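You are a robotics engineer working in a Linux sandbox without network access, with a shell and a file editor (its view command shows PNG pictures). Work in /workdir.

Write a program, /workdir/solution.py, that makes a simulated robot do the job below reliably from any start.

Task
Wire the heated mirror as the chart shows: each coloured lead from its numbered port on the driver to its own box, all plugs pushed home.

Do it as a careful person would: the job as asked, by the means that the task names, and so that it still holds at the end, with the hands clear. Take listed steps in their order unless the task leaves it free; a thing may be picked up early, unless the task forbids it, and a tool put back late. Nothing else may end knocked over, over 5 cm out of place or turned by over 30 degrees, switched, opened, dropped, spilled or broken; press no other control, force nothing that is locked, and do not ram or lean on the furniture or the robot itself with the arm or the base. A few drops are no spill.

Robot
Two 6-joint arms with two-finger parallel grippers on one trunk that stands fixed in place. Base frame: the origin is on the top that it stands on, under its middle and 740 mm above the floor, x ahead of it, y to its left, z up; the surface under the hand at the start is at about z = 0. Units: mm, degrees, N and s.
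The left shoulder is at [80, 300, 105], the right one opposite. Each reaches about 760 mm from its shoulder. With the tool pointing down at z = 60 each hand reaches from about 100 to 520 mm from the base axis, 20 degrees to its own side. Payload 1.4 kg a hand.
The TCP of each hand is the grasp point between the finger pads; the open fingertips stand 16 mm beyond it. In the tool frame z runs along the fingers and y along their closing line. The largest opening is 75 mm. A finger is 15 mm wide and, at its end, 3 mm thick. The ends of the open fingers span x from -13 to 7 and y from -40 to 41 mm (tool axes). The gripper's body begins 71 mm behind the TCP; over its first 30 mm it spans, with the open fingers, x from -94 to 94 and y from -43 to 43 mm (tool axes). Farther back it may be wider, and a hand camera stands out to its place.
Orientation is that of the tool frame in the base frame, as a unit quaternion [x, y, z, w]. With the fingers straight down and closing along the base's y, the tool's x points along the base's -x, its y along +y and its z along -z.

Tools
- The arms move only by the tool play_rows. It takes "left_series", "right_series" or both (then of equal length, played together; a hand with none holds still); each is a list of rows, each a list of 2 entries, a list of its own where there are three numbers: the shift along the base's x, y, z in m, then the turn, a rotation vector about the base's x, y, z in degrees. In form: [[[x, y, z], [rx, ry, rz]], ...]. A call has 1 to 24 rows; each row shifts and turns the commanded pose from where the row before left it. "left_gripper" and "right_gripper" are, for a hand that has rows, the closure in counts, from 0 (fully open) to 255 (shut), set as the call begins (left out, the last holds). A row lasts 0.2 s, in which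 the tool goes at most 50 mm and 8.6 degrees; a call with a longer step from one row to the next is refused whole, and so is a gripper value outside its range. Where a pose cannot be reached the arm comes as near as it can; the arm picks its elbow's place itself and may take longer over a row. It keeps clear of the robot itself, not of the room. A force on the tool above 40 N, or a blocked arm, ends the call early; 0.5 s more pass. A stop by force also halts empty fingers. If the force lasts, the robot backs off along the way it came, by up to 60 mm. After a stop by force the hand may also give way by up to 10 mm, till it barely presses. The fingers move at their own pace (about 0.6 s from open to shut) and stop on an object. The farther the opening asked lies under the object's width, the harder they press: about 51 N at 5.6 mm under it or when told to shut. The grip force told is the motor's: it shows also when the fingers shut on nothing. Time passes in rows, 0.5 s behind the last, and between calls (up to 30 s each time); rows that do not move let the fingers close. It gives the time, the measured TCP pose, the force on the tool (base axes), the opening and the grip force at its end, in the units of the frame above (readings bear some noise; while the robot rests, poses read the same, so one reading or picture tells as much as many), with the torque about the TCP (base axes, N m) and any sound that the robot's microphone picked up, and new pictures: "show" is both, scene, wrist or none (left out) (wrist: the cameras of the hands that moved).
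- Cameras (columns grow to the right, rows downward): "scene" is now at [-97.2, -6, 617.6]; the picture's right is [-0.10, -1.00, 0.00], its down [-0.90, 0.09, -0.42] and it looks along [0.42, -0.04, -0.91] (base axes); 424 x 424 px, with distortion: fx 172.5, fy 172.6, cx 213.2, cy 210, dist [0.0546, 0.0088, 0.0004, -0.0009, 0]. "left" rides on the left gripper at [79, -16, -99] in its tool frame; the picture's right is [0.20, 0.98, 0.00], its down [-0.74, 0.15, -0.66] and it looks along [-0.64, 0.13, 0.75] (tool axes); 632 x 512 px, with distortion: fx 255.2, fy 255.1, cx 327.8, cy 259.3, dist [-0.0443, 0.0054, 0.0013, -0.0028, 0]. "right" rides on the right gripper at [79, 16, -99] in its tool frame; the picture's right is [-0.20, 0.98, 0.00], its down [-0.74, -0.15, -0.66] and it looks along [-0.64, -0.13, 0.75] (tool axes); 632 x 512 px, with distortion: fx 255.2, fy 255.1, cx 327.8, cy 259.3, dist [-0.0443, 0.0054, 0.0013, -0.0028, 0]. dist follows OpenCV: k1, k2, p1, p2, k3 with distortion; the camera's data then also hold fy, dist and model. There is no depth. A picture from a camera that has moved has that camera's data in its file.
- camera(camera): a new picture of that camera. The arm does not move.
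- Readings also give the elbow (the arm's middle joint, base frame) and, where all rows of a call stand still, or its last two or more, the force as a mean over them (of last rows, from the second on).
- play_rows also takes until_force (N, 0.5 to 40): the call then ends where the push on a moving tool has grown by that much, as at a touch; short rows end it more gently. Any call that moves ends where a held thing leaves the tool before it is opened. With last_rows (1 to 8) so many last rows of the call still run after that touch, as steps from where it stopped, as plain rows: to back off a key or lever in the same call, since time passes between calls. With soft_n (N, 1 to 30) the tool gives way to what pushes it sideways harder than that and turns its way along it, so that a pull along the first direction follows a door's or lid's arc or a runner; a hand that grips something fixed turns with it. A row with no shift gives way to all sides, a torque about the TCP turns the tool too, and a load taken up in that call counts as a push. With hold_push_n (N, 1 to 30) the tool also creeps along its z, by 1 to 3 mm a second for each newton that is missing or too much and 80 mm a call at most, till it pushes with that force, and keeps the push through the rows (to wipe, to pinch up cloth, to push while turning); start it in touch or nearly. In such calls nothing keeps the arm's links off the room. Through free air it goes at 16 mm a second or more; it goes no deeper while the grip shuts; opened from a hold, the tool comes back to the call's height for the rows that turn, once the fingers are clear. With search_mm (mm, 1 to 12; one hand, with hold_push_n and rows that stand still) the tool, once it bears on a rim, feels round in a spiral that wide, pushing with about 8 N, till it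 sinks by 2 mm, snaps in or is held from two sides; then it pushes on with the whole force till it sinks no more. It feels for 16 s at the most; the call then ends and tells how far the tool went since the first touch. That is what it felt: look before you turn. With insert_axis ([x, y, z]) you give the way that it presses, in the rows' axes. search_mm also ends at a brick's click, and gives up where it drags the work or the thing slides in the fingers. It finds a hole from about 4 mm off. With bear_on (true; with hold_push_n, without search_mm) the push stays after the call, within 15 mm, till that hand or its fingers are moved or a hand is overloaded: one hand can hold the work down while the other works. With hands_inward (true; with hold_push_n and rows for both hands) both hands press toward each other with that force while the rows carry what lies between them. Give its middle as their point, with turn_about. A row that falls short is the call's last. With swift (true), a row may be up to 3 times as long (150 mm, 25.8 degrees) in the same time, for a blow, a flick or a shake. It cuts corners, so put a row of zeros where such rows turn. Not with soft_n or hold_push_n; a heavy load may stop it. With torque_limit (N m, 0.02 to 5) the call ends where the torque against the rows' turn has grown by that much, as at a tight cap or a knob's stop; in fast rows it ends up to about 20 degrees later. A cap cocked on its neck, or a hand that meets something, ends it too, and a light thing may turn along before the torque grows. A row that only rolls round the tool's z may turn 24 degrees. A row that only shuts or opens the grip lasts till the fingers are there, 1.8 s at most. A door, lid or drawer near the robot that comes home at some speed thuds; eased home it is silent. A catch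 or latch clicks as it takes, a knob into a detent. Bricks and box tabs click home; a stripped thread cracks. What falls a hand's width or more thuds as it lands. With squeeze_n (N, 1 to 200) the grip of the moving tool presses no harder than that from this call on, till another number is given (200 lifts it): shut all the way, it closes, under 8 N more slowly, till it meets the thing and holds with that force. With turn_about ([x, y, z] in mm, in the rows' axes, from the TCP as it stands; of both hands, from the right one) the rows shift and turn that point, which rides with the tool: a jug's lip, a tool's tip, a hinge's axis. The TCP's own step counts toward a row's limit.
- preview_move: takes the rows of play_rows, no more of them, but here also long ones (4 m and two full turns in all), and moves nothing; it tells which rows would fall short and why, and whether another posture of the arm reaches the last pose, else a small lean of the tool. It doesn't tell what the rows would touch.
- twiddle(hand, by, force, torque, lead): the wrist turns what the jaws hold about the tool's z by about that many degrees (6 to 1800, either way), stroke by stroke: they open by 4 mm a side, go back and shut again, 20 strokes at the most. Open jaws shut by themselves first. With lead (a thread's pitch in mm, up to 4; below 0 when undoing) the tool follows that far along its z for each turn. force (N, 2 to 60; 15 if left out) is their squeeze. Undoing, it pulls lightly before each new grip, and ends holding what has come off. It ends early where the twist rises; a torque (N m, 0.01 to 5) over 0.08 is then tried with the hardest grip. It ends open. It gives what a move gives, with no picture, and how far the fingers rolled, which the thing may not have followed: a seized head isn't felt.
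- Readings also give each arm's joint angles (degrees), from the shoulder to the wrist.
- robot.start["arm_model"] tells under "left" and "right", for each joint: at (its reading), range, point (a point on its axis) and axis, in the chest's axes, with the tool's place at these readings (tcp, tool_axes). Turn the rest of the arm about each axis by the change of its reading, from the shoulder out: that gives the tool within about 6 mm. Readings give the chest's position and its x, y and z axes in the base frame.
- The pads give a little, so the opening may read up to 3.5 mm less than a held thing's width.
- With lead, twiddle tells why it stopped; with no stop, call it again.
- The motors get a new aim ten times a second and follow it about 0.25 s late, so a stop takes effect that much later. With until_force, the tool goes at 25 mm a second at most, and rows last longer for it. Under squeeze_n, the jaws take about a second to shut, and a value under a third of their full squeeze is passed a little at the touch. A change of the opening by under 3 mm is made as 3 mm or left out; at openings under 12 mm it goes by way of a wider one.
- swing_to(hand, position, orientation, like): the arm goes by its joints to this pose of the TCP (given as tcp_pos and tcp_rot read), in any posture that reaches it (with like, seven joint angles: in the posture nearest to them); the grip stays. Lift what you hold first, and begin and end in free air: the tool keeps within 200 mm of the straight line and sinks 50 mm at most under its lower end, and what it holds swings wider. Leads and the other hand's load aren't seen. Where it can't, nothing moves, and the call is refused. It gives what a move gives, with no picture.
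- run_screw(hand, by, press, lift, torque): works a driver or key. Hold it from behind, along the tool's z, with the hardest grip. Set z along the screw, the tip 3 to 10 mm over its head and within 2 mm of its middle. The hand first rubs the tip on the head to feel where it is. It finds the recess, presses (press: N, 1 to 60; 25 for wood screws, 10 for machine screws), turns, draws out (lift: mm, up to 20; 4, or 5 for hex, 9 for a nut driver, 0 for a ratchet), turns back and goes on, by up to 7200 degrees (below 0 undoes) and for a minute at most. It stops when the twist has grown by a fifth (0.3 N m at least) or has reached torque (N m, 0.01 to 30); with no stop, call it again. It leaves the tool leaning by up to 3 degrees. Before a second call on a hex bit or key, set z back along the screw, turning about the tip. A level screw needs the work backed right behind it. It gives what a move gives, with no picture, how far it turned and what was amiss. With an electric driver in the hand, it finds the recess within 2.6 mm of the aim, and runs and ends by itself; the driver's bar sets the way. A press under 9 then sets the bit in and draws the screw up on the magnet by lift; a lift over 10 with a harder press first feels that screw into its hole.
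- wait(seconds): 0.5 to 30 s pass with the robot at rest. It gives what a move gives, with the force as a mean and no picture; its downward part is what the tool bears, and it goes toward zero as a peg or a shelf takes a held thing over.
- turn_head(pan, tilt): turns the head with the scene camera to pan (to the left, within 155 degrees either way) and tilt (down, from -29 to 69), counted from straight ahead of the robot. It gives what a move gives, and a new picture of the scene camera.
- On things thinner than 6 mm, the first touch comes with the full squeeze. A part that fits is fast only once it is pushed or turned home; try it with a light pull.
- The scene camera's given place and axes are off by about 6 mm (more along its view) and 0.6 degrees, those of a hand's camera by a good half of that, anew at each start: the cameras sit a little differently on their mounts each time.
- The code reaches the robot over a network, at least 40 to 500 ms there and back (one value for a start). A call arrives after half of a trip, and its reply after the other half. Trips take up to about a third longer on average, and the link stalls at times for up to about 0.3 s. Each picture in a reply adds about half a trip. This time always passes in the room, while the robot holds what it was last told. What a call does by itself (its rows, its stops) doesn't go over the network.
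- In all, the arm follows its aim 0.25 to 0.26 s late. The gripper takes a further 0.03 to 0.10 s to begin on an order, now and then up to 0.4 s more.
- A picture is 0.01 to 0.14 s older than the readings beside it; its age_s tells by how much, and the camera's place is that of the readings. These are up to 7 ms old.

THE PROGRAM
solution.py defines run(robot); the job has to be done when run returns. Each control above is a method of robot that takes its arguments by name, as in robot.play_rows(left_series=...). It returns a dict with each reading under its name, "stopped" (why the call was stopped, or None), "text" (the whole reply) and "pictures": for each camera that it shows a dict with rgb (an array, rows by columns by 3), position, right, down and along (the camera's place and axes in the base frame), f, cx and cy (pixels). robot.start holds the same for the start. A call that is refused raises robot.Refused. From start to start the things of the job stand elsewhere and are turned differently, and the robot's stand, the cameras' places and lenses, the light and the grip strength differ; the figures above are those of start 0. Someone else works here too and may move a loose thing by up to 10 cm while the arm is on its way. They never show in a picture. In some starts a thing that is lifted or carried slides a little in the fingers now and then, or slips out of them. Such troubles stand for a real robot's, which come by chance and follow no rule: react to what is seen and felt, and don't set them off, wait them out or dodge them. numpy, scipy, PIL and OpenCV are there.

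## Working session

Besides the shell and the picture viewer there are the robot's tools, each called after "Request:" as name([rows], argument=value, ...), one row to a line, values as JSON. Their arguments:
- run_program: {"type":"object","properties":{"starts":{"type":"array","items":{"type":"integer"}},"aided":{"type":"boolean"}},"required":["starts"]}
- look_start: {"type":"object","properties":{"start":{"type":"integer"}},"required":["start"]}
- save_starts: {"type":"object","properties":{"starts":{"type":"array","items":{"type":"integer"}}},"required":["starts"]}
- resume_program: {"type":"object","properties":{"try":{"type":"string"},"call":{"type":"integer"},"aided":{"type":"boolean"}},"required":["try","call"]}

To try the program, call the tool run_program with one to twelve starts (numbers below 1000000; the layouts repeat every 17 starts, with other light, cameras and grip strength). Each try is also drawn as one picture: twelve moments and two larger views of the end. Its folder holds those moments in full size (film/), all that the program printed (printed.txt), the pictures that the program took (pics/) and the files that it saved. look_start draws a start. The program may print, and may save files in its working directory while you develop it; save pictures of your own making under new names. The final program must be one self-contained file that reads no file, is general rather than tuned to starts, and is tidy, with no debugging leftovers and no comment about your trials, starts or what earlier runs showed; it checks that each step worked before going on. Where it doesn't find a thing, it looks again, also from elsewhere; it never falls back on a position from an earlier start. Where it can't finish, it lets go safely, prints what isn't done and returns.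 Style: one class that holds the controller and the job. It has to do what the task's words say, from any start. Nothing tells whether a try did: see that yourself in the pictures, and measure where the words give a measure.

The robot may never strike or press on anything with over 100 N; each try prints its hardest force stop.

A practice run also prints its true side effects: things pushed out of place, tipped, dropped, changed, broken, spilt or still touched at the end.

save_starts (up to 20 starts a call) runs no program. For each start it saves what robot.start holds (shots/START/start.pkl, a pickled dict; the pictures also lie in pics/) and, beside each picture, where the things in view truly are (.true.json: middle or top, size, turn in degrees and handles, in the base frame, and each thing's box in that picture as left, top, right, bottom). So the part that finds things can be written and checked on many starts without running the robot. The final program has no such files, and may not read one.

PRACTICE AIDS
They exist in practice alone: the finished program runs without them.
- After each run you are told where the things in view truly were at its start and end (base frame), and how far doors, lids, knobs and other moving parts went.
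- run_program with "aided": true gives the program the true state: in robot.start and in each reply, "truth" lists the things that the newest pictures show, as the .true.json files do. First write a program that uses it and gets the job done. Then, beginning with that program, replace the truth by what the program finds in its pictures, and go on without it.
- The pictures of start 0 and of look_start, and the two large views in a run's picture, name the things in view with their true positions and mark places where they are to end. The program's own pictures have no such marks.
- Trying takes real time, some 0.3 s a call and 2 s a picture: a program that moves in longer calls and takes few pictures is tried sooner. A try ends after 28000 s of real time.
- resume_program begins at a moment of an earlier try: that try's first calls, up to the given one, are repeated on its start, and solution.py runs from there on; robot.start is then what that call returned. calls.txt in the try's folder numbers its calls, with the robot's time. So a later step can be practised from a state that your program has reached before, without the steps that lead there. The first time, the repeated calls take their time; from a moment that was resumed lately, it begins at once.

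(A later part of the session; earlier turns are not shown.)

```bash
cd /workdir && sed -n 860,1170p part_b.py
```

```text
                cost = self.grip_cost(grip, hold.pose) + 2 * hold.crowded + 0.02 * abs(hold.length - wanted)
                moves.append(SimpleNamespace(hand=grip.hand, grip=grip.pose, hold=hold.pose, length=hold.length,
                                             spot=spots[costs.argmin()], cost=cost + costs.min()))
        if not moves or np.isinf(cheapest(moves).cost):
            raise Setback(f'no hand can take the {colour} plug or its cord')
        return cheapest(moves)

    def tow(self, colour, plug):
        """Draws a plug that the hands cannot take to a free part of the glass, by a hold on its cord."""
        self.fumbles.clear()
        self.tows += 1
        move = self.plan_tow(colour, plug)
        self.travel(move.hand, shifted(z=30) @ move.hold @ move.grip, closure=OPEN)
        for _ in range(2):
            self.go(move.hand, move.hold @ move.grip, pace=8.0)
        self.work_fingers(move.hand, SHUT)
        if self.gap(move.hand) > 5.5:
            self.release(move.hand)
            raise Setback(f'the fingers closed on more than the {colour} cord')
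        self.held = SimpleNamespace(hand=move.hand, colour=colour, move=move, pose=inv(move.grip), socket=None)
        self.slacken()
        self.carry(move.spot @ shifted(-50, 0, 45))
        self.go(move.hand, self.holding(move.spot), pace=12.0)
        self.release(move.hand)
        self.last_seen[colour] = moved(self.mirror @ move.spot, (-move.length, 0, 0))

    # ---- plugging in

    def tip_before(self, name):
        """Where the held pin's tip is, counted from the mouth of this socket."""
        plug = inv(self.mirror @ socket_pose(name)) @ self.held_plug()
        return moved(plug, (BODY[0] + PIN_LENGTH[self.held.colour], 0, 0))

    def bring_before(self, name):
        """Carries the held plug to a little before its socket. False if it is not held well enough to go on."""
        held = self.held
        before = seat_of(name) @ shifted(-PIN_LENGTH[held.colour] - 24, 0, AIM_ABOVE) @ turned(x=held.move.lean)
        self.carry(shifted(z=40) @ before)
        if not (self.watch() and held.secure):
            return False
        for distance in (0, 9):
            self.go(held.hand, self.holding(before @ shifted(distance)), pace=12.0)
            self.watch((0, 13))
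        return held.secure

    def line_up(self, name, aside):
        """Brings the pin's tip up to the hole along its axis. The joints stick and slip, so it looks at each step."""
        hand, axes, aim = self.held.hand, (self.mirror @ socket_pose(name))[:3, :3], (0, aside, AIM_ABOVE)
        tip, lead, seen = self.tip_before(name) - aim, np.zeros(3), False
        for tolerance in (0.7, 0.8, 0.9, 1.0, 1.1, 1.3, 1.6, 2.0, 2.4, 2.8):
            away = max(2.5, -0.45 * tip[0]) if norm(tip[1:]) < 2.5 or tip[0] < -6 else 6.0
            self.go(hand, shifted(*axes @ ((-away, 0, 0) - tip)) @ self.tool(hand), pace=4.0)
            seen, tip = self.watch((0, 13)) or seen, self.tip_before(name) - aim
            lead += (-away, 0, 0) - tip
            if not self.held.secure or norm(lead) > 18:
                break
            if seen and tip[0] > -5 and norm(tip[1:]) < tolerance:
                return True
        self.go(hand, shifted(*-axes @ lead) @ self.tool(hand), pace=4.0)
        return False

    def push_from(self, tool, name, force):
        """The push into a socket from this pose of the tool that holds the plug."""
        hand = self.held.hand
        joints = self.joints(hand, tool)
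        axis = (tool_pose(hand, joints) @ inv(tool) @ self.mirror @ socket_pose(name))[:3, 0]
        return SimpleNamespace(hand=hand, joints=joints, point=moved(self.held.pose, PIN_ROOT), force=force * axis)

    def brace(self, name):
        """Sets the free hand's shut fingers on the glass where they can hold the mirror against the push."""
        other = OTHER[self.held.hand]
        tool = self.holding(seat_of(name) @ shifted(-5) @ turned(x=self.held.move.lean))
        braces = self.braces(other, name)
        for margin, force in ((12, FIRM_PUSH), (4, FIRM_PUSH), (4, 23)):
            brace = self.find_brace(braces, self.push_from(tool, name, force), margin, 12)
            if brace is not None:
                self.spent_braces.append(brace)
                on_mirror = inv(self.mirror) @ brace
                self.go(other, *self.way_to(other, brace)[:-1], closure=SHUT)
                self.look(other)
                self.go(other, self.mirror @ shifted(z=-3) @ on_mirror, pace=8.0)
                return
        raise Setback('the free hand cannot hold the mirror')

    def push(self, name, force, rocking):
        """One push along the pin, as near to this force as the arms have room for, let up again at once.

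        False if they have no room.
        """
        hand, other, rows = self.held.hand, OTHER[self.held.hand], range(23)
        shares = np.interp(rows, (2, 9, 12, 19), (0, 1, 1, 0))
        touches = np.interp(rows, (0, 2, 20, 22), (0, 1, 1, 0))
        nods = rocking * np.interp(rows, (0, 2, 9, 12, 19, 21), (0, -1, -1, 1, 1, 0))
        for less, rock in product((0, 2, 4, 6, 8), (1, 0)):
            push = self.push_from(self.tool(hand), name, force - less)
            paths = {hand: push_aims(push, shares, rock * nods),
                     other: brace_aims(push, self.read_joints(other), shares, touches)}
            series = {side + '_series': rows_along(path) for side, path in paths.items()}
            if (norm(list(series.values()), axis=-1) < (0.049, 8.5)).all() and self.within_reach(paths):
                short = re.search(r'out of reach.*?row (\d+)', self.call('play_rows', **series)['text'])
                if short and not self.state['stopped']:
                    self.call('play_rows', **{side + '_series': rows_along(path[int(short[1])::-1])
                                              for side, path in paths.items()})
                return True
        return False

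    def drive_home(self, name, forces, rocking):
        """Pushes ever harder till the plug snaps home. Gives up if the pin has missed the hole."""
        for force in forces:
            while not self.push(name, force, rocking if force > 20 else 0):
                if len(self.spent_braces) > 2:
                    raise Setback('the arms have no room to push')
                self.brace(name)
            stopped = self.state['stopped']
            if 'snap' not in self.sounds:
                self.watch((13, 39))
            if 'snap' in self.sounds or stopped or self.tip_before(name)[0] < 2 or not self.held.secure:
                break
        return 'snap' in self.sounds

    def withdraw(self, name):
        """Pulls lightly on the plug. Tells whether it came away; if not, the pull is let up again."""
        def place():
            return moved(inv(self.mirror @ socket_pose(name)), self.tool(self.held.hand)[:3, 3])[0]

        start, depth = place(), np.clip(self.tip_before(name)[0], -3, PIN_LENGTH[self.held.colour])
        pulls = [max(depth, 0) + 15] + [10] * int(depth < 3)
        for pull in pulls:
            self.slide(-pull, 4.0)
            if self.watch((0, 13, 39)) and start - place() > depth + 5:
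                self.held.socket = None
                return True
        self.slide(sum(pulls) - (start - place()), 4.0)
        return False

    def note_miss(self, name, depth):
        """The pin has met the box's face when it seemed this deep in. That tells how far from the camera it is held."""
        held = self.held
        slope = (inv(self.mirror @ socket_pose(name)) @ self.tool(held.hand) @ held.taken)[0, :3] @ held.sight
        change = np.clip(-depth * slope / (slope ** 2 + 0.05), -8, 8) * (1.0 if depth < 2 else 0.5)
        held.felt += change
        held.pose = held.taken @ shifted(*change * held.sight) @ inv(held.taken) @ held.pose

    def insert(self, name):
        """Takes the held plug to its socket and pushes it home. If that fails, it is still held.

        One that has snapped in before but stands out a little is just pressed again.
        """
        hand, colour, move = self.held.hand, self.held.colour, self.held.move
        if not (self.held.socket or self.bring_before(name)):
            return False
        self.brace(name)
        self.sounds = ''
        if self.held.socket and name in self.snapped:
            self.drive_home(name, TRIES[0][1], ROCKING)
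            return True
        for count, (aside, forces) in enumerate(TRIES):
            if not self.held.socket:
                if not self.line_up(name, aside):
                    return False
                self.held.socket = name
                self.slide(4 - self.tip_before(name)[0], 2.0)
            if self.drive_home(name, forces, ROCKING * (-1) ** count):
                return True
            depth = self.tip_before(name)[0]
            if self.withdraw(name):
                self.note_miss(name, depth)
                self.sounds = ''
            else:
                self.let_go(hand)
                self.grasp(colour, self.hanging_in(name, move.lean), move, name)
        return False

    # ---- the job itself

    def fetch(self, colour, name):
        """Finds a loose plug of a lead and takes it with the grip that suits it best. Tells whether it is held."""
        plug = self.seek(colour)
        if colour not in self.carried:
            self.origins[colour] = plug
        if not self.on_glass(plug[:3, 3]):
            self.gone_for[colour].append(plug[:2, 3])
        self.last_seen[colour] = plug[:3, 3]
        move, sightings = cheapest(self.plan(colour, plug, name)), [plug]
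        while np.isfinite(move.cost) and sum(self.fumbles.values()) < FUMBLES_ALLOWED:
            self.fumbles[move.index] += 1
            self.travel(move.hand, shifted(z=60) @ plug @ move.grip, closure=OPEN)
            view = self.look_at_mirror(move.hand) if self.on_glass(plug[:3, 3]) else self.look(move.hand, ())
            expected, plug = plug, self.follow(view, colour, plug, 40)
            if plug is None:
                return False
            unturned = expected[:3, 0] @ plug[:3, 0] > 0.8
            sightings = sightings + [plug] if unturned else [plug]
            moves = self.plan(colour, steadied(view, sightings), name)
            move = moves[move.index]
            if unturned and move.cost < cheapest(moves).cost + 1.2 * sum(self.fumbles.values()):
                return self.take(colour, sightings, move)
            move = cheapest(moves)
        self.tow(colour, plug)
        return False

    def resume(self, colour, name):
        """Goes back to the plug that was left part way in a socket."""
        move = cheapest(self.plan(colour, self.hanging_in(name), name))
        if np.isinf(move.cost):
            raise Setback(f'no hand can push the plug in {name}')
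        self.fumbles[move.index] += 1
        self.travel(move.hand, shifted(z=50) @ self.hanging_in(name, move.lean) @ move.grip, closure=OPEN)
        if not self.look_at_mirror(move.hand).registered:
            return False
        self.go(move.hand, self.eased(move.hand, shifted(z=20) @ self.hanging_in(name, move.lean) @ move.grip))
        self.look(move.hand, (0, 13))
        self.grasp(colour, self.hanging_in(name, move.lean), move, name)
        return True

    def advance(self, colour, name):
        """Moves a plug of a lead a step on: into its socket, or to where a better grip can take it."""
        self.spent_braces = []
        self.weigh_endings(name)
        if not (self.resume if name in self.hanging else self.fetch)(colour, name):
            return
        move = self.held.move
        self.fumbles.clear()
        self.failures[name, move.index] += move.ends
        if move.ends and self.held.secure and self.insert(name):
            self.held, self.laid, self.seated[name] = None, [], colour
            self.snapped.add(name)
            self.expect_other_end(colour, name)
            self.release(move.hand)
        else:
            self.put_down()

    def expect_other_end(self, colour, name):
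        """The lead's other plug has stayed where the lead lay, or has been drawn along as far as the cord needs."""
        tail = moved(self.mirror @ seat_of(name), (-50, 0, 0))
        way = self.origins[colour][:3, 3] - tail
        self.last_seen[colour] = tail + way * min(1.0, (CORD_LENGTH - 20) / norm(way))

    def recover(self):
        """Puts down what is held and takes both hands away, as far as each of these steps is possible."""
        for step in (lambda: self.held and self.put_down(), lambda: self.held and self.release(self.held.hand),
                     lambda: self.park('left'), lambda: self.park('right'), lambda: self.park('left')):
            try:
                step()
            except Setback as setback:
                print(f'Setback: {setback}')

    def wire(self, colour):
        """Plugs in a lead, first at the driver, then at its box."""
        setbacks = 0
        for _ in range(16):
            names = [name for name in self.wiring[colour] if name not in self.seated]
            if not names or setbacks > 5 or self.state['time'] > TIME_ALLOWED:
                return
            try:
                self.advance(colour, names[0])
            except (Setback, ValueError) as setback:
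                print(f'Setback: {setback}')
                setbacks += 1
                self.recover()

    def looks_home(self, name):
        """Whether the plug in this socket is home. If one picture does not show that, it is seen from elsewhere too."""
        depths = []
        for offset in ((0, 0, 0), (-45, 25, 0), (-45, -25, 0)):
            view = self.overlook(moved(self.mirror @ seat_of(name), offset))
            depths += [self.depth_in(view, self.seated[name], name)] if view.registered else []
            measured = [depth for depth in depths if depth is not None]
            if measured and np.median(measured) < HOME_WITHIN:
                return True
        return not depths

    def inspect(self):
        """Looks at each plug that was pushed home. One that is no longer so counts as loose again."""
        for name in sorted(self.seated, key=lambda name: SOCKETS[name][1]):
            if not self.looks_home(name):
                self.last_seen[self.seated.pop(name)] = (self.mirror @ seat_of(name))[:3, 3]
                self.hanging[name] = 2.0

    def survey(self):
        """Finds the chart, the mirror and the leads. The nearest leads come first, so none is drawn across another."""
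        self.find_wiring()
        scene = self.find_mirror()
        self.last_seen = {colour: place for colour in COLOURS for place in spot_plugs(scene, colour, self.mirror)[:1]}
        distances = {}
        for colour in sorted(COLOURS, key=lambda colour: self.last_seen.get(colour, (0, 0))[1]):
            try:
                self.last_seen[colour] = self.seek(colour)[:3, 3]
                distances[colour] = norm(self.last_seen[colour] - self.mirror[:3, 3])
            except Setback as setback:
                print(f'Setback: {setback}')
        self.order.sort(key=lambda colour: distances.get(colour, np.inf))

    def work(self):
        """Plugs in all leads and inspects them, and again while a plug is not home."""
        for _ in range(4):
            for colour in self.order:
                self.wire(colour)
            self.inspect()
            if len(self.seated) == len(SOCKETS):
                return

    def run(self):
        try:
            self.survey()
            self.work()
        except (Setback, ValueError) as setback:
            print(f'Given up: {setback}')
        self.recover()
        missing = [name for name in SOCKETS if name not in self.seated]
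        print(f'Not done: no plug is home in {", ".join(missing)}.' if missing else 'All plugs are home.')
```

```bash
cd /workdir && cat t81.py && ls runs | tail -15 && ls runs/045*230* && cat runs/045*230*/printed.txt && echo ---- && cat runs/045*227*/printed.txt
```

```text
# t81.py run first last step cols : contact sheet of the hand pictures of an unaided try
import sys,glob,re,cv2,numpy as np
run,a,b,step,cols=sys.argv[1],*map(int,sys.argv[2:6]);w=1800//cols
num=lambda f:int(re.findall(r'(\d+)_\w+\.png',f)[0])
F=[f for f in sorted(glob.glob('runs/%s/pics/*.png'%run),key=num) if a<=num(f)<=b and 'scene' not in f][::step]
ims=[]
for f in F:
    im=cv2.resize(cv2.imread(f)[:380,20:612],(w,int(w*380/592)),interpolation=cv2.INTER_AREA);cv2.putText(im,f.split('/')[-1][:-4],(4,16),0,.55,(255,0,255),2);ims.append(im)
ims+=[np.zeros_like(ims[0])]*(-len(ims)%cols)
cv2.imwrite('v/a.png',np.vstack([np.hstack(ims[i:i+cols]) for i in range(0,len(ims),cols)]));print(len(F))
044_start217
044_start218
044_start220
045_start205
045_start207
045_start212
045_start216
045_start219
045_start221
045_start225
045_start226
045_start227
045_start230
045_start231
045_start235
calls.txt
film
film.png
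pics
printed.txt
solution.py
Setback: the fingers closed on more than the red cord
Setback: the left hand was held back, as by a cord
Setback: something keeps the fingers from the red plug
Setback: something keeps the fingers from the red plug
Setback: something keeps the fingers from the red plug
Setback: the left hand did not arrive
Setback: the left arm cannot reach its goal
Setback: the left arm cannot reach its goal
Setback: something keeps the fingers from the blue plug
Setback: something keeps the fingers from the blue plug
Setback: something keeps the fingers from the blue plug
Setback: the right hand was held back, as by a cord
Setback: something keeps the fingers from the blue plug
Setback: something keeps the fingers from the blue plug
Setback: something keeps the fingers from the blue plug
Setback: the left hand was held back, as by a cord
Setback: something keeps the fingers from the blue plug
Setback: something keeps the fingers from the blue plug
Setback: something keeps the fingers from the blue plug
Setback: the left hand was held back, as by a cord
Setback: something keeps the fingers from the blue plug
Setback: something keeps the fingers from the blue plug
Setback: something keeps the fingers from the blue plug
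Setback: the right hand was held back, as by a cord
Setback: something keeps the fingers from the blue plug
Setback: something keeps the fingers from the blue plug
Setback: something keeps the fingers from the blue plug
Not done: no plug is home in SENSOR.
----
Setback: the left hand did not arrive
Setback: no loose red plug was found
Setback: no loose red plug was found
Setback: no loose red plug was found
Setback: no loose red plug was found
Setback: no loose red plug was found
Setback: no loose red plug was found
Setback: no loose red plug was found
Setback: no loose red plug was found
Setback: no loose red plug was found
Setback: no loose red plug was found
Setback: no loose red plug was found
Setback: no loose red plug was found
Setback: no loose red plug was found
Setback: no loose red plug was found
Setback: no loose red plug was found
Setback: no loose red plug was found
Setback: no loose red plug was found
Setback: no loose red plug was found
Setback: no loose red plug was found
Setback: no loose red plug was found
Setback: no loose red plug was found
Setback: no loose red plug was found
Setback: no loose red plug was found
Setback: no loose red plug was found
Not done: no plug is home in 2, HEATER.
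```

```bash
cd /workdir; cat t82.py
```

```text
# t82.py run mx my mh socket colour first last : zoomed crops of a socket, with the depth measured offline
import sys,glob,json,re
exec(open('final_v1.py').read())
from PIL import Image
np.set_printoptions(precision=1,suppress=True)
run,mx,my,mh,n,c,a,b=sys.argv[1],*map(float,sys.argv[2:5]),sys.argv[5],sys.argv[6],int(sys.argv[7]),int(sys.argv[8]);step=int(sys.argv[9]) if len(sys.argv)>9 else 1
num=lambda f:int(re.findall(r'(\d+)_\w+\.png',f)[0])
F=[f for f in sorted(glob.glob('runs/%s/pics/*.png'%run),key=num) if a<=num(f)<=b and 'scene' not in f][::step]
M=flat_pose(mx,my,0,mh);crops=[]
for f in F:
    pic=json.load(open(f[:-3]+'json'));pic['rgb']=np.array(Image.open(f).convert('RGB'));v=make_view(pic)
    p=moved(inv(v.pose)@M,seat_of(n)[:3,3]);u=project(v,p)
    if not(norm(p)<270 and 20<u[0]<610 and 20<u[1]<330): continue
    fit=fit_mirror(v,inv(v.pose)@M,39);v.camera=M@inv(fit.pose);d=MirrorWirer.depth_in(SimpleNamespace(mirror=M),v,c,n)
    u=project(v,moved(fit.pose if fit.share>.55 else inv(v.pose)@M,seat_of(n)[:3,3]))
    im=cv2.resize(cv2.getRectSubPix(pic['rgb'][...,::-1].copy(),(120,100),(float(u[0]),float(u[1]))),None,fx=2.5,fy=2.5,interpolation=cv2.INTER_CUBIC)
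    t='%d %d/%.2f d=%s'%(num(f),fit.good,fit.share,d if d is None else round(float(d),1));cv2.putText(im,t,(4,16),0,.55,(255,0,255),2);crops.append(im);print(t,end=' | ')
crops=crops[:24];crops+=[np.zeros_like(crops[0])]*(-len(crops)%6)
cv2.imwrite('v/a.png',np.vstack([np.hstack(crops[i:i+6]) for i in range(0,len(crops),6)]))
```

View /workdir/runs/045_start230/film.png

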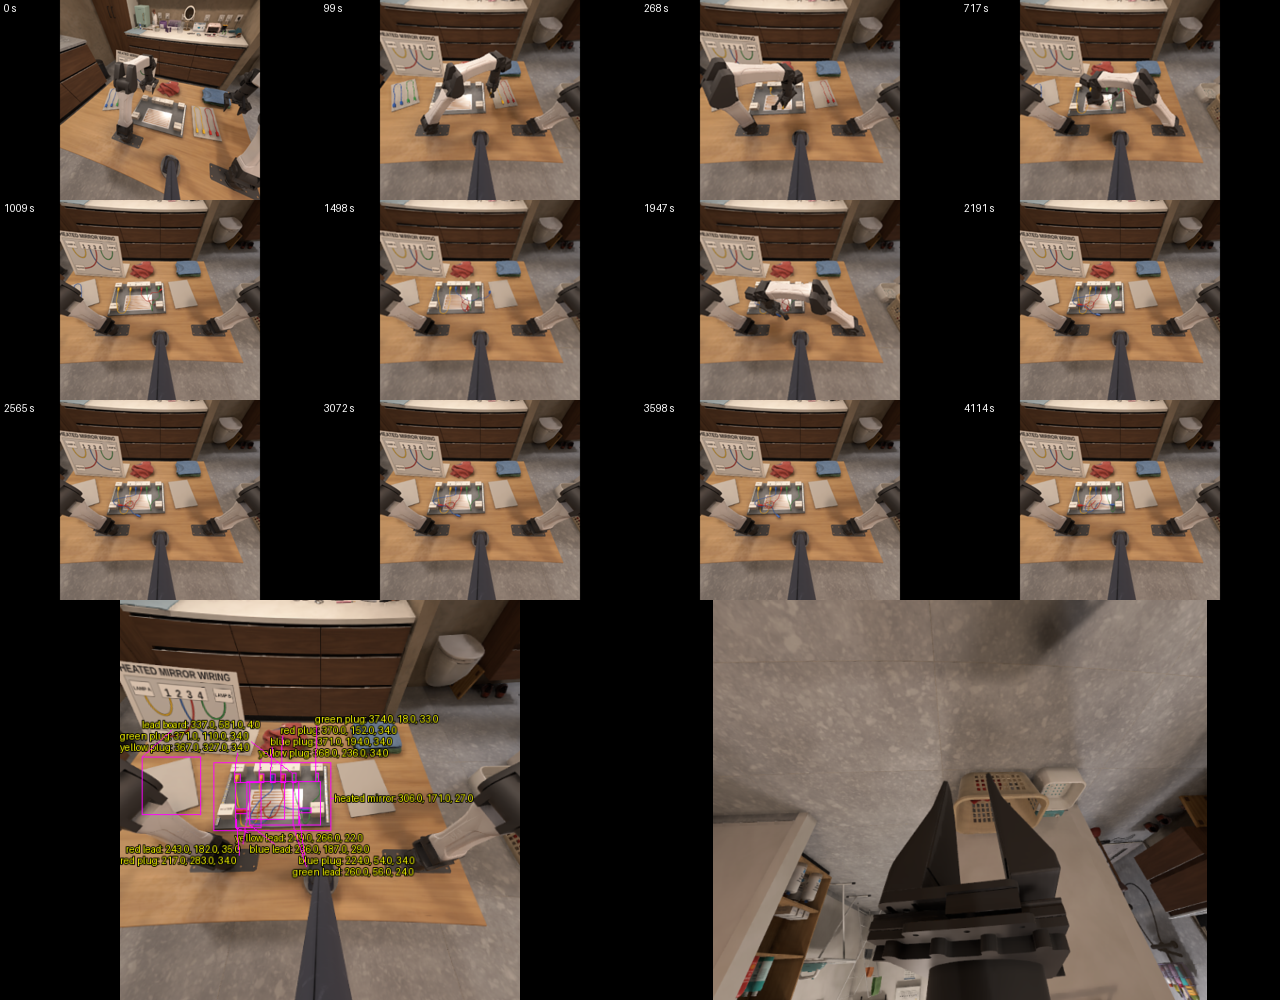

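```bash
cd /workdir && head -30 runs/045_start230/calls.txt && grep -n -i "snap" runs/045_start230/calls.txt | head -30; wc -l runs/045_start230/calls.txt
```

```text
1 3.5 s play_rows
2 7.0 s play_rows
3 8.3 s turn_head
4 10.2 s turn_head
5 12.1 s turn_head
6 16.3 s play_rows
7 16.5 s camera
8 17.0 s camera
9 23.0 s play_rows
10 28.5 s play_rows
11 32.4 s play_rows
12 32.5 s camera
13 33.1 s camera
14 40.5 s play_rows
15 40.7 s camera
16 42.8 s play_rows
17 43.0 s camera
18 47.8 s play_rows
19 50.6 s play_rows
20 50.8 s camera
21 52.8 s play_rows
22 53.0 s camera
23 56.0 s play_rows
24 57.5 s preview_move
25 57.7 s preview_move
26 57.9 s preview_move
27 58.1 s preview_move
28 58.4 s preview_move
29 58.6 s preview_move
30 63.3 s play_rows
2150 runs/045_start230/calls.txt
```

```bash
cd /workdir && awk '$2>1900 && $2<2420' runs/045_start230/calls.txt | awk '{printf "%s:%s:%s ", $1,$2,substr($4,1,4)}' | fold -w 200; echo; ls runs/045_start230/pics/*.png | wc -l;  ls runs/045_start230/pics/ | tail -5; cat runs/045_start230/pics/2216*json
```

```text
986:1900.5:play 987:1900.7:came 988:1904.0:play 989:1908.0:play 990:1908.2:came 991:1910.8:play 992:1910.9:came 993:1915.2:play 994:1917.7:play 995:1917.8:came 996:1920.1:play 997:1920.3:came 998:1922
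.8:play 999:1925.7:play 1000:1925.8:came 1001:1928.5:play 1002:1928.7:came 1003:1939.5:play 1004:1940.7:play 1005:1940.9:came 1006:1947.0:play 1007:1947.2:came 1008:1949.2:play 1009:1949.3:came 1010:1
950.6:play 1011:1950.8:came 1012:1952.2:play 1013:1953.5:play 1014:1959.0:play 1015:1961.5:play 1016:1967.0:play 1017:1968.5:play 1018:1968.6:came 1019:1970.5:play 1020:1970.7:came 1021:1972.5:play 10
22:1972.7:came 1023:1974.5:play 1024:1974.7:came 1025:1976.6:play 1026:1976.7:came 1027:1978.6:play 1028:1978.8:came 1029:1980.9:play 1030:1981.0:came 1031:1984.1:play 1032:1984.3:came 1033:1991.7:pla
y 1034:1991.8:came 1035:1998.3:play 1036:1998.5:came 1037:2000.2:play 1038:2000.4:came 1039:2002.2:play 1040:2002.3:prev 1041:2003.6:play 1042:2004.9:play 1043:2006.2:play 1044:2007.6:play 1045:2008.9
:play 1046:2010.2:play 1047:2011.5:play 1048:2012.4:play 1049:2012.5:came 1050:2014.3:play 1051:2014.5:came 1052:2015.7:play 1053:2015.8:came 1054:2016.3:prev 1055:2022.0:play 1056:2024.1:play 1057:20
24.3:came 1058:2026.9:play 1059:2028.2:play 1060:2028.3:came 1061:2029.7:play 1062:2029.8:came 1063:2030.9:play 1064:2031.1:came 1065:2032.4:play 1066:2032.6:came 1067:2034.6:play 1068:2034.7:prev 106
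9:2039.9:play 1070:2040.1:came 1071:2040.6:prev 1072:2045.7:play 1073:2045.9:came 1074:2046.4:prev 1075:2051.4:play 1076:2052.9:play 1077:2058.4:play 1078:2059.3:play 1079:2060.7:play 1080:2063.4:play
 1081:2063.6:came 1082:2069.1:play 1083:2070.3:turn 1084:2075.1:play 1085:2075.2:came 1086:2078.1:play 1087:2078.3:came 1088:2080.8:play 1089:2081.0:came 1090:2083.4:play 1091:2083.6:came 1092:2085.4:
play 1093:2085.6:came 1094:2087.9:play 1095:2088.1:came 1096:2090.7:play 1097:2090.8:came 1098:2093.2:play 1099:2093.3:came 1100:2097.6:play 1101:2097.8:came 1102:2100.2:play 1103:2100.3:came 1104:210
3.4:play 1105:2109.1:play 1106:2109.2:came 1107:2111.7:play 1108:2111.9:came 1109:2117.4:play 1110:2119.1:play 1111:2119.3:came 1112:2121.8:play 1113:2121.9:came 1114:2125.0:play 1115:2129.1:play 1116
:2129.3:came 1117:2131.7:play 1118:2131.8:came 1119:2136.2:play 1120:2138.7:play 1121:2138.9:came 1122:2141.1:play 1123:2141.3:came 1124:2143.8:play 1125:2146.7:play 1126:2146.8:came 1127:2149.3:play 
1128:2149.4:came 1129:2159.2:play 1130:2160.4:play 1131:2160.6:came 1132:2166.1:play 1133:2166.3:came 1134:2167.8:play 1135:2167.9:came 1136:2169.1:play 1137:2169.3:came 1138:2170.7:play 1139:2171.9:p
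lay 1140:2177.4:play 1141:2179.7:play 1142:2184.8:play 1143:2184.9:came 1144:2190.3:play 1145:2191.4:turn 1146:2196.2:play 1147:2196.4:came 1148:2199.2:play 1149:2199.4:came 1150:2201.8:play 1151:2202
.0:came 1152:2204.4:play 1153:2204.6:came 1154:2206.2:play 1155:2206.4:came 1156:2208.7:play 1157:2208.8:came 1158:2211.4:play 1159:2211.6:came 1160:2213.9:play 1161:2214.0:came 1162:2218.3:play 1163:
2218.4:came 1164:2220.8:play 1165:2221.0:came 1166:2223.9:play 1167:2229.4:play 1168:2229.6:came 1169:2232.3:play 1170:2232.4:came 1171:2238.0:play 1172:2239.7:play 1173:2239.8:came 1174:2242.3:play 1
175:2242.5:came 1176:2245.5:play 1177:2249.6:play 1178:2249.8:came 1179:2252.2:play 1180:2252.3:came 1181:2256.6:play 1182:2259.1:play 1183:2259.2:came 1184:2261.5:play 1185:2261.7:came 1186:2264.2:pl
ay 1187:2267.1:play 1188:2267.2:came 1189:2269.6:play 1190:2269.8:came 1191:2279.8:play 1192:2281.1:play 1193:2281.3:came 1194:2287.2:play 1195:2287.3:came 1196:2292.8:play 1197:2293.0:came 1198:2294.
8:play 1199:2295.0:came 1200:2296.2:play 1201:2296.4:came 1202:2297.8:play 1203:2299.0:play 1204:2304.5:play 1205:2306.8:play 1206:2311.8:play 1207:2312.0:came 1208:2317.3:play 1209:2318.5:turn 1210:2
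323.3:play 1211:2323.5:came 1212:2326.3:play 1213:2326.5:came 1214:2329.0:play 1215:2329.2:came 1216:2331.6:play 1217:2331.8:came 1218:2333.7:play 1219:2334.0:came 1220:2336.3:play 1221:2336.5:came 12
22:2339.1:play 1223:2339.3:came 1224:2341.6:play 1225:2341.8:came 1226:2346.1:play 1227:2346.2:came 1228:2348.6:play 1229:2348.8:came 1230:2351.8:play 1231:2357.3:play 1232:2357.5:came 1233:2359.9:pla
y 1234:2360.1:came 1235:2365.7:play 1236:2367.3:play 1237:2367.5:came 1238:2370.0:play 1239:2370.2:came 1240:2373.1:play 1241:2377.2:play 1242:2377.3:came 1243:2379.7:play 1244:2379.9:came 1245:2384.1
:play 1246:2386.6:play 1247:2386.8:came 1248:2388.9:play 1249:2389.0:came 1250:2391.5:play 1251:2394.4:play 1252:2394.6:came 1253:2397.0:play 1254:2397.2:came 1255:2404.6:play 1256:2408.8:play 1257:24
09.0:came 1258:2414.1:play 1259:2415.8:play 1260:2416.7:play 1261:2419.2:play 1262:2419.4:prev 
730
993_right.png
995_right.json
995_right.png
999_left.json
999_left.png
{"position": [268.5, 277.4, 236.1], "right": [-0.1428, 0.9898, 0.005], "down": [0.7207, 0.1004, 0.6859], "along": [0.6784, 0.1015, -0.7277], "f": 255.2, "cx": 327.8, "cy": 259.3, "fy": 255.1, "dist": [-0.0443, 0.0054, 0.0013, -0.0028, 0], "model": "radial", "age_s": 0.13}
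```

```bash
cd /workdir && python3 t82.py 045_start230 305.8 171.1 1.5 SENSOR blue 1095 1260
```

```text
1096 293/0.73 d=None | 1098 270/0.67 d=None | 1100 244/0.61 d=None | 1119 245/0.84 d=None | 1148 296/0.75 d=None | 1160 317/0.86 d=None | 1171 256/0.87 d=None | 1194 275/0.83 d=None | 1207 272/0.72 d=None | 1211 296/0.75 d=None | 1223 316/0.86 d=None | 1234 228/0.86 d=None | 1257 279/0.78 d=None | 1259 279/0.81 d=None | 
```

View /workdir/v/a.png

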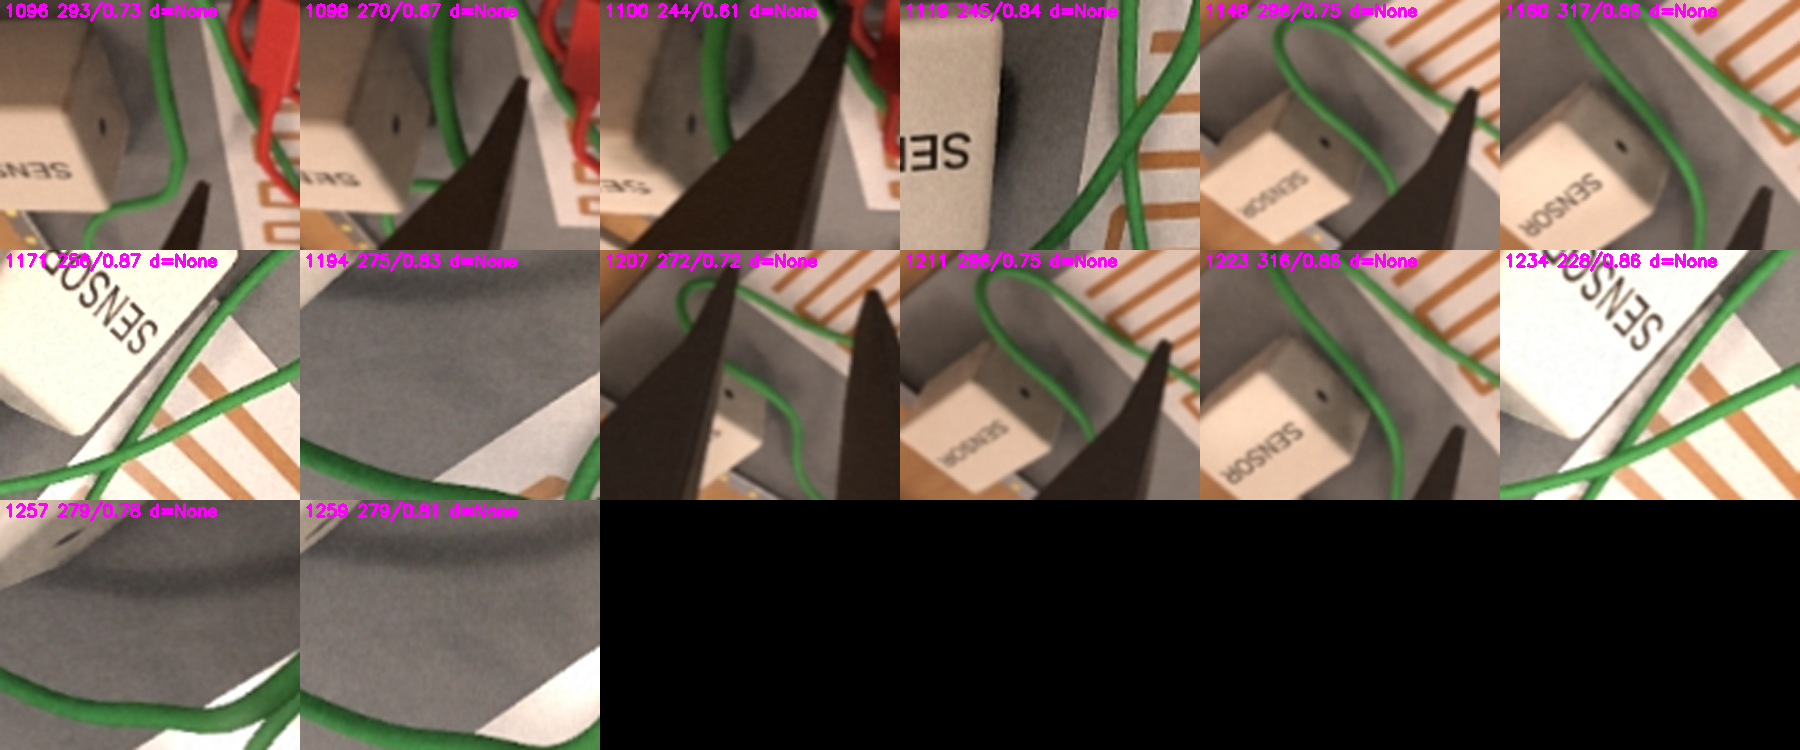

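```bash
cd /workdir && python3 t81.py 045_start230 1260 2216 9 6
```

```text
41
```

View /workdir/v/a.png

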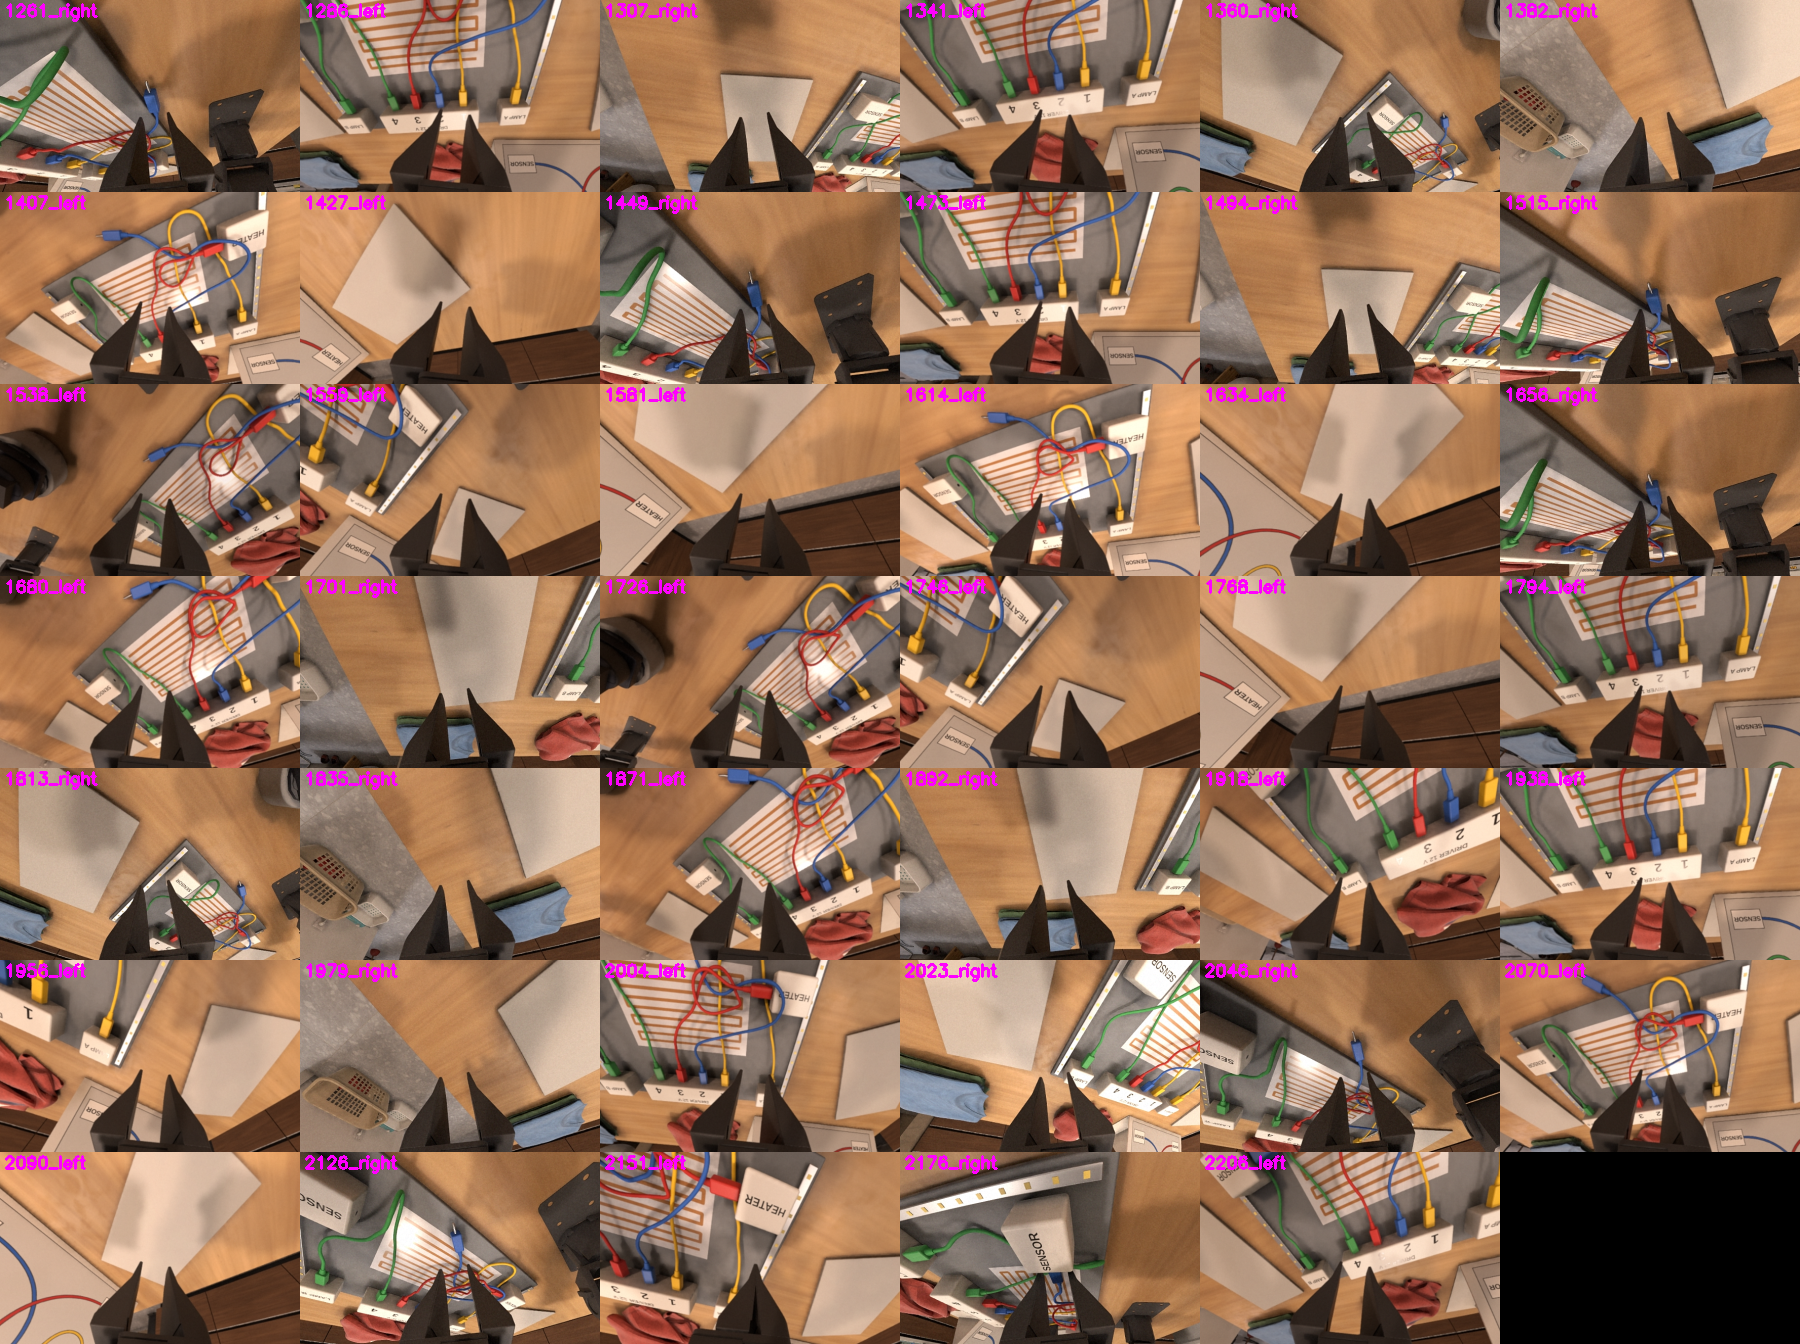

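```bash
cd /workdir && python3 t81.py 045_start230 330 1110 7 7
```

```text
29
```

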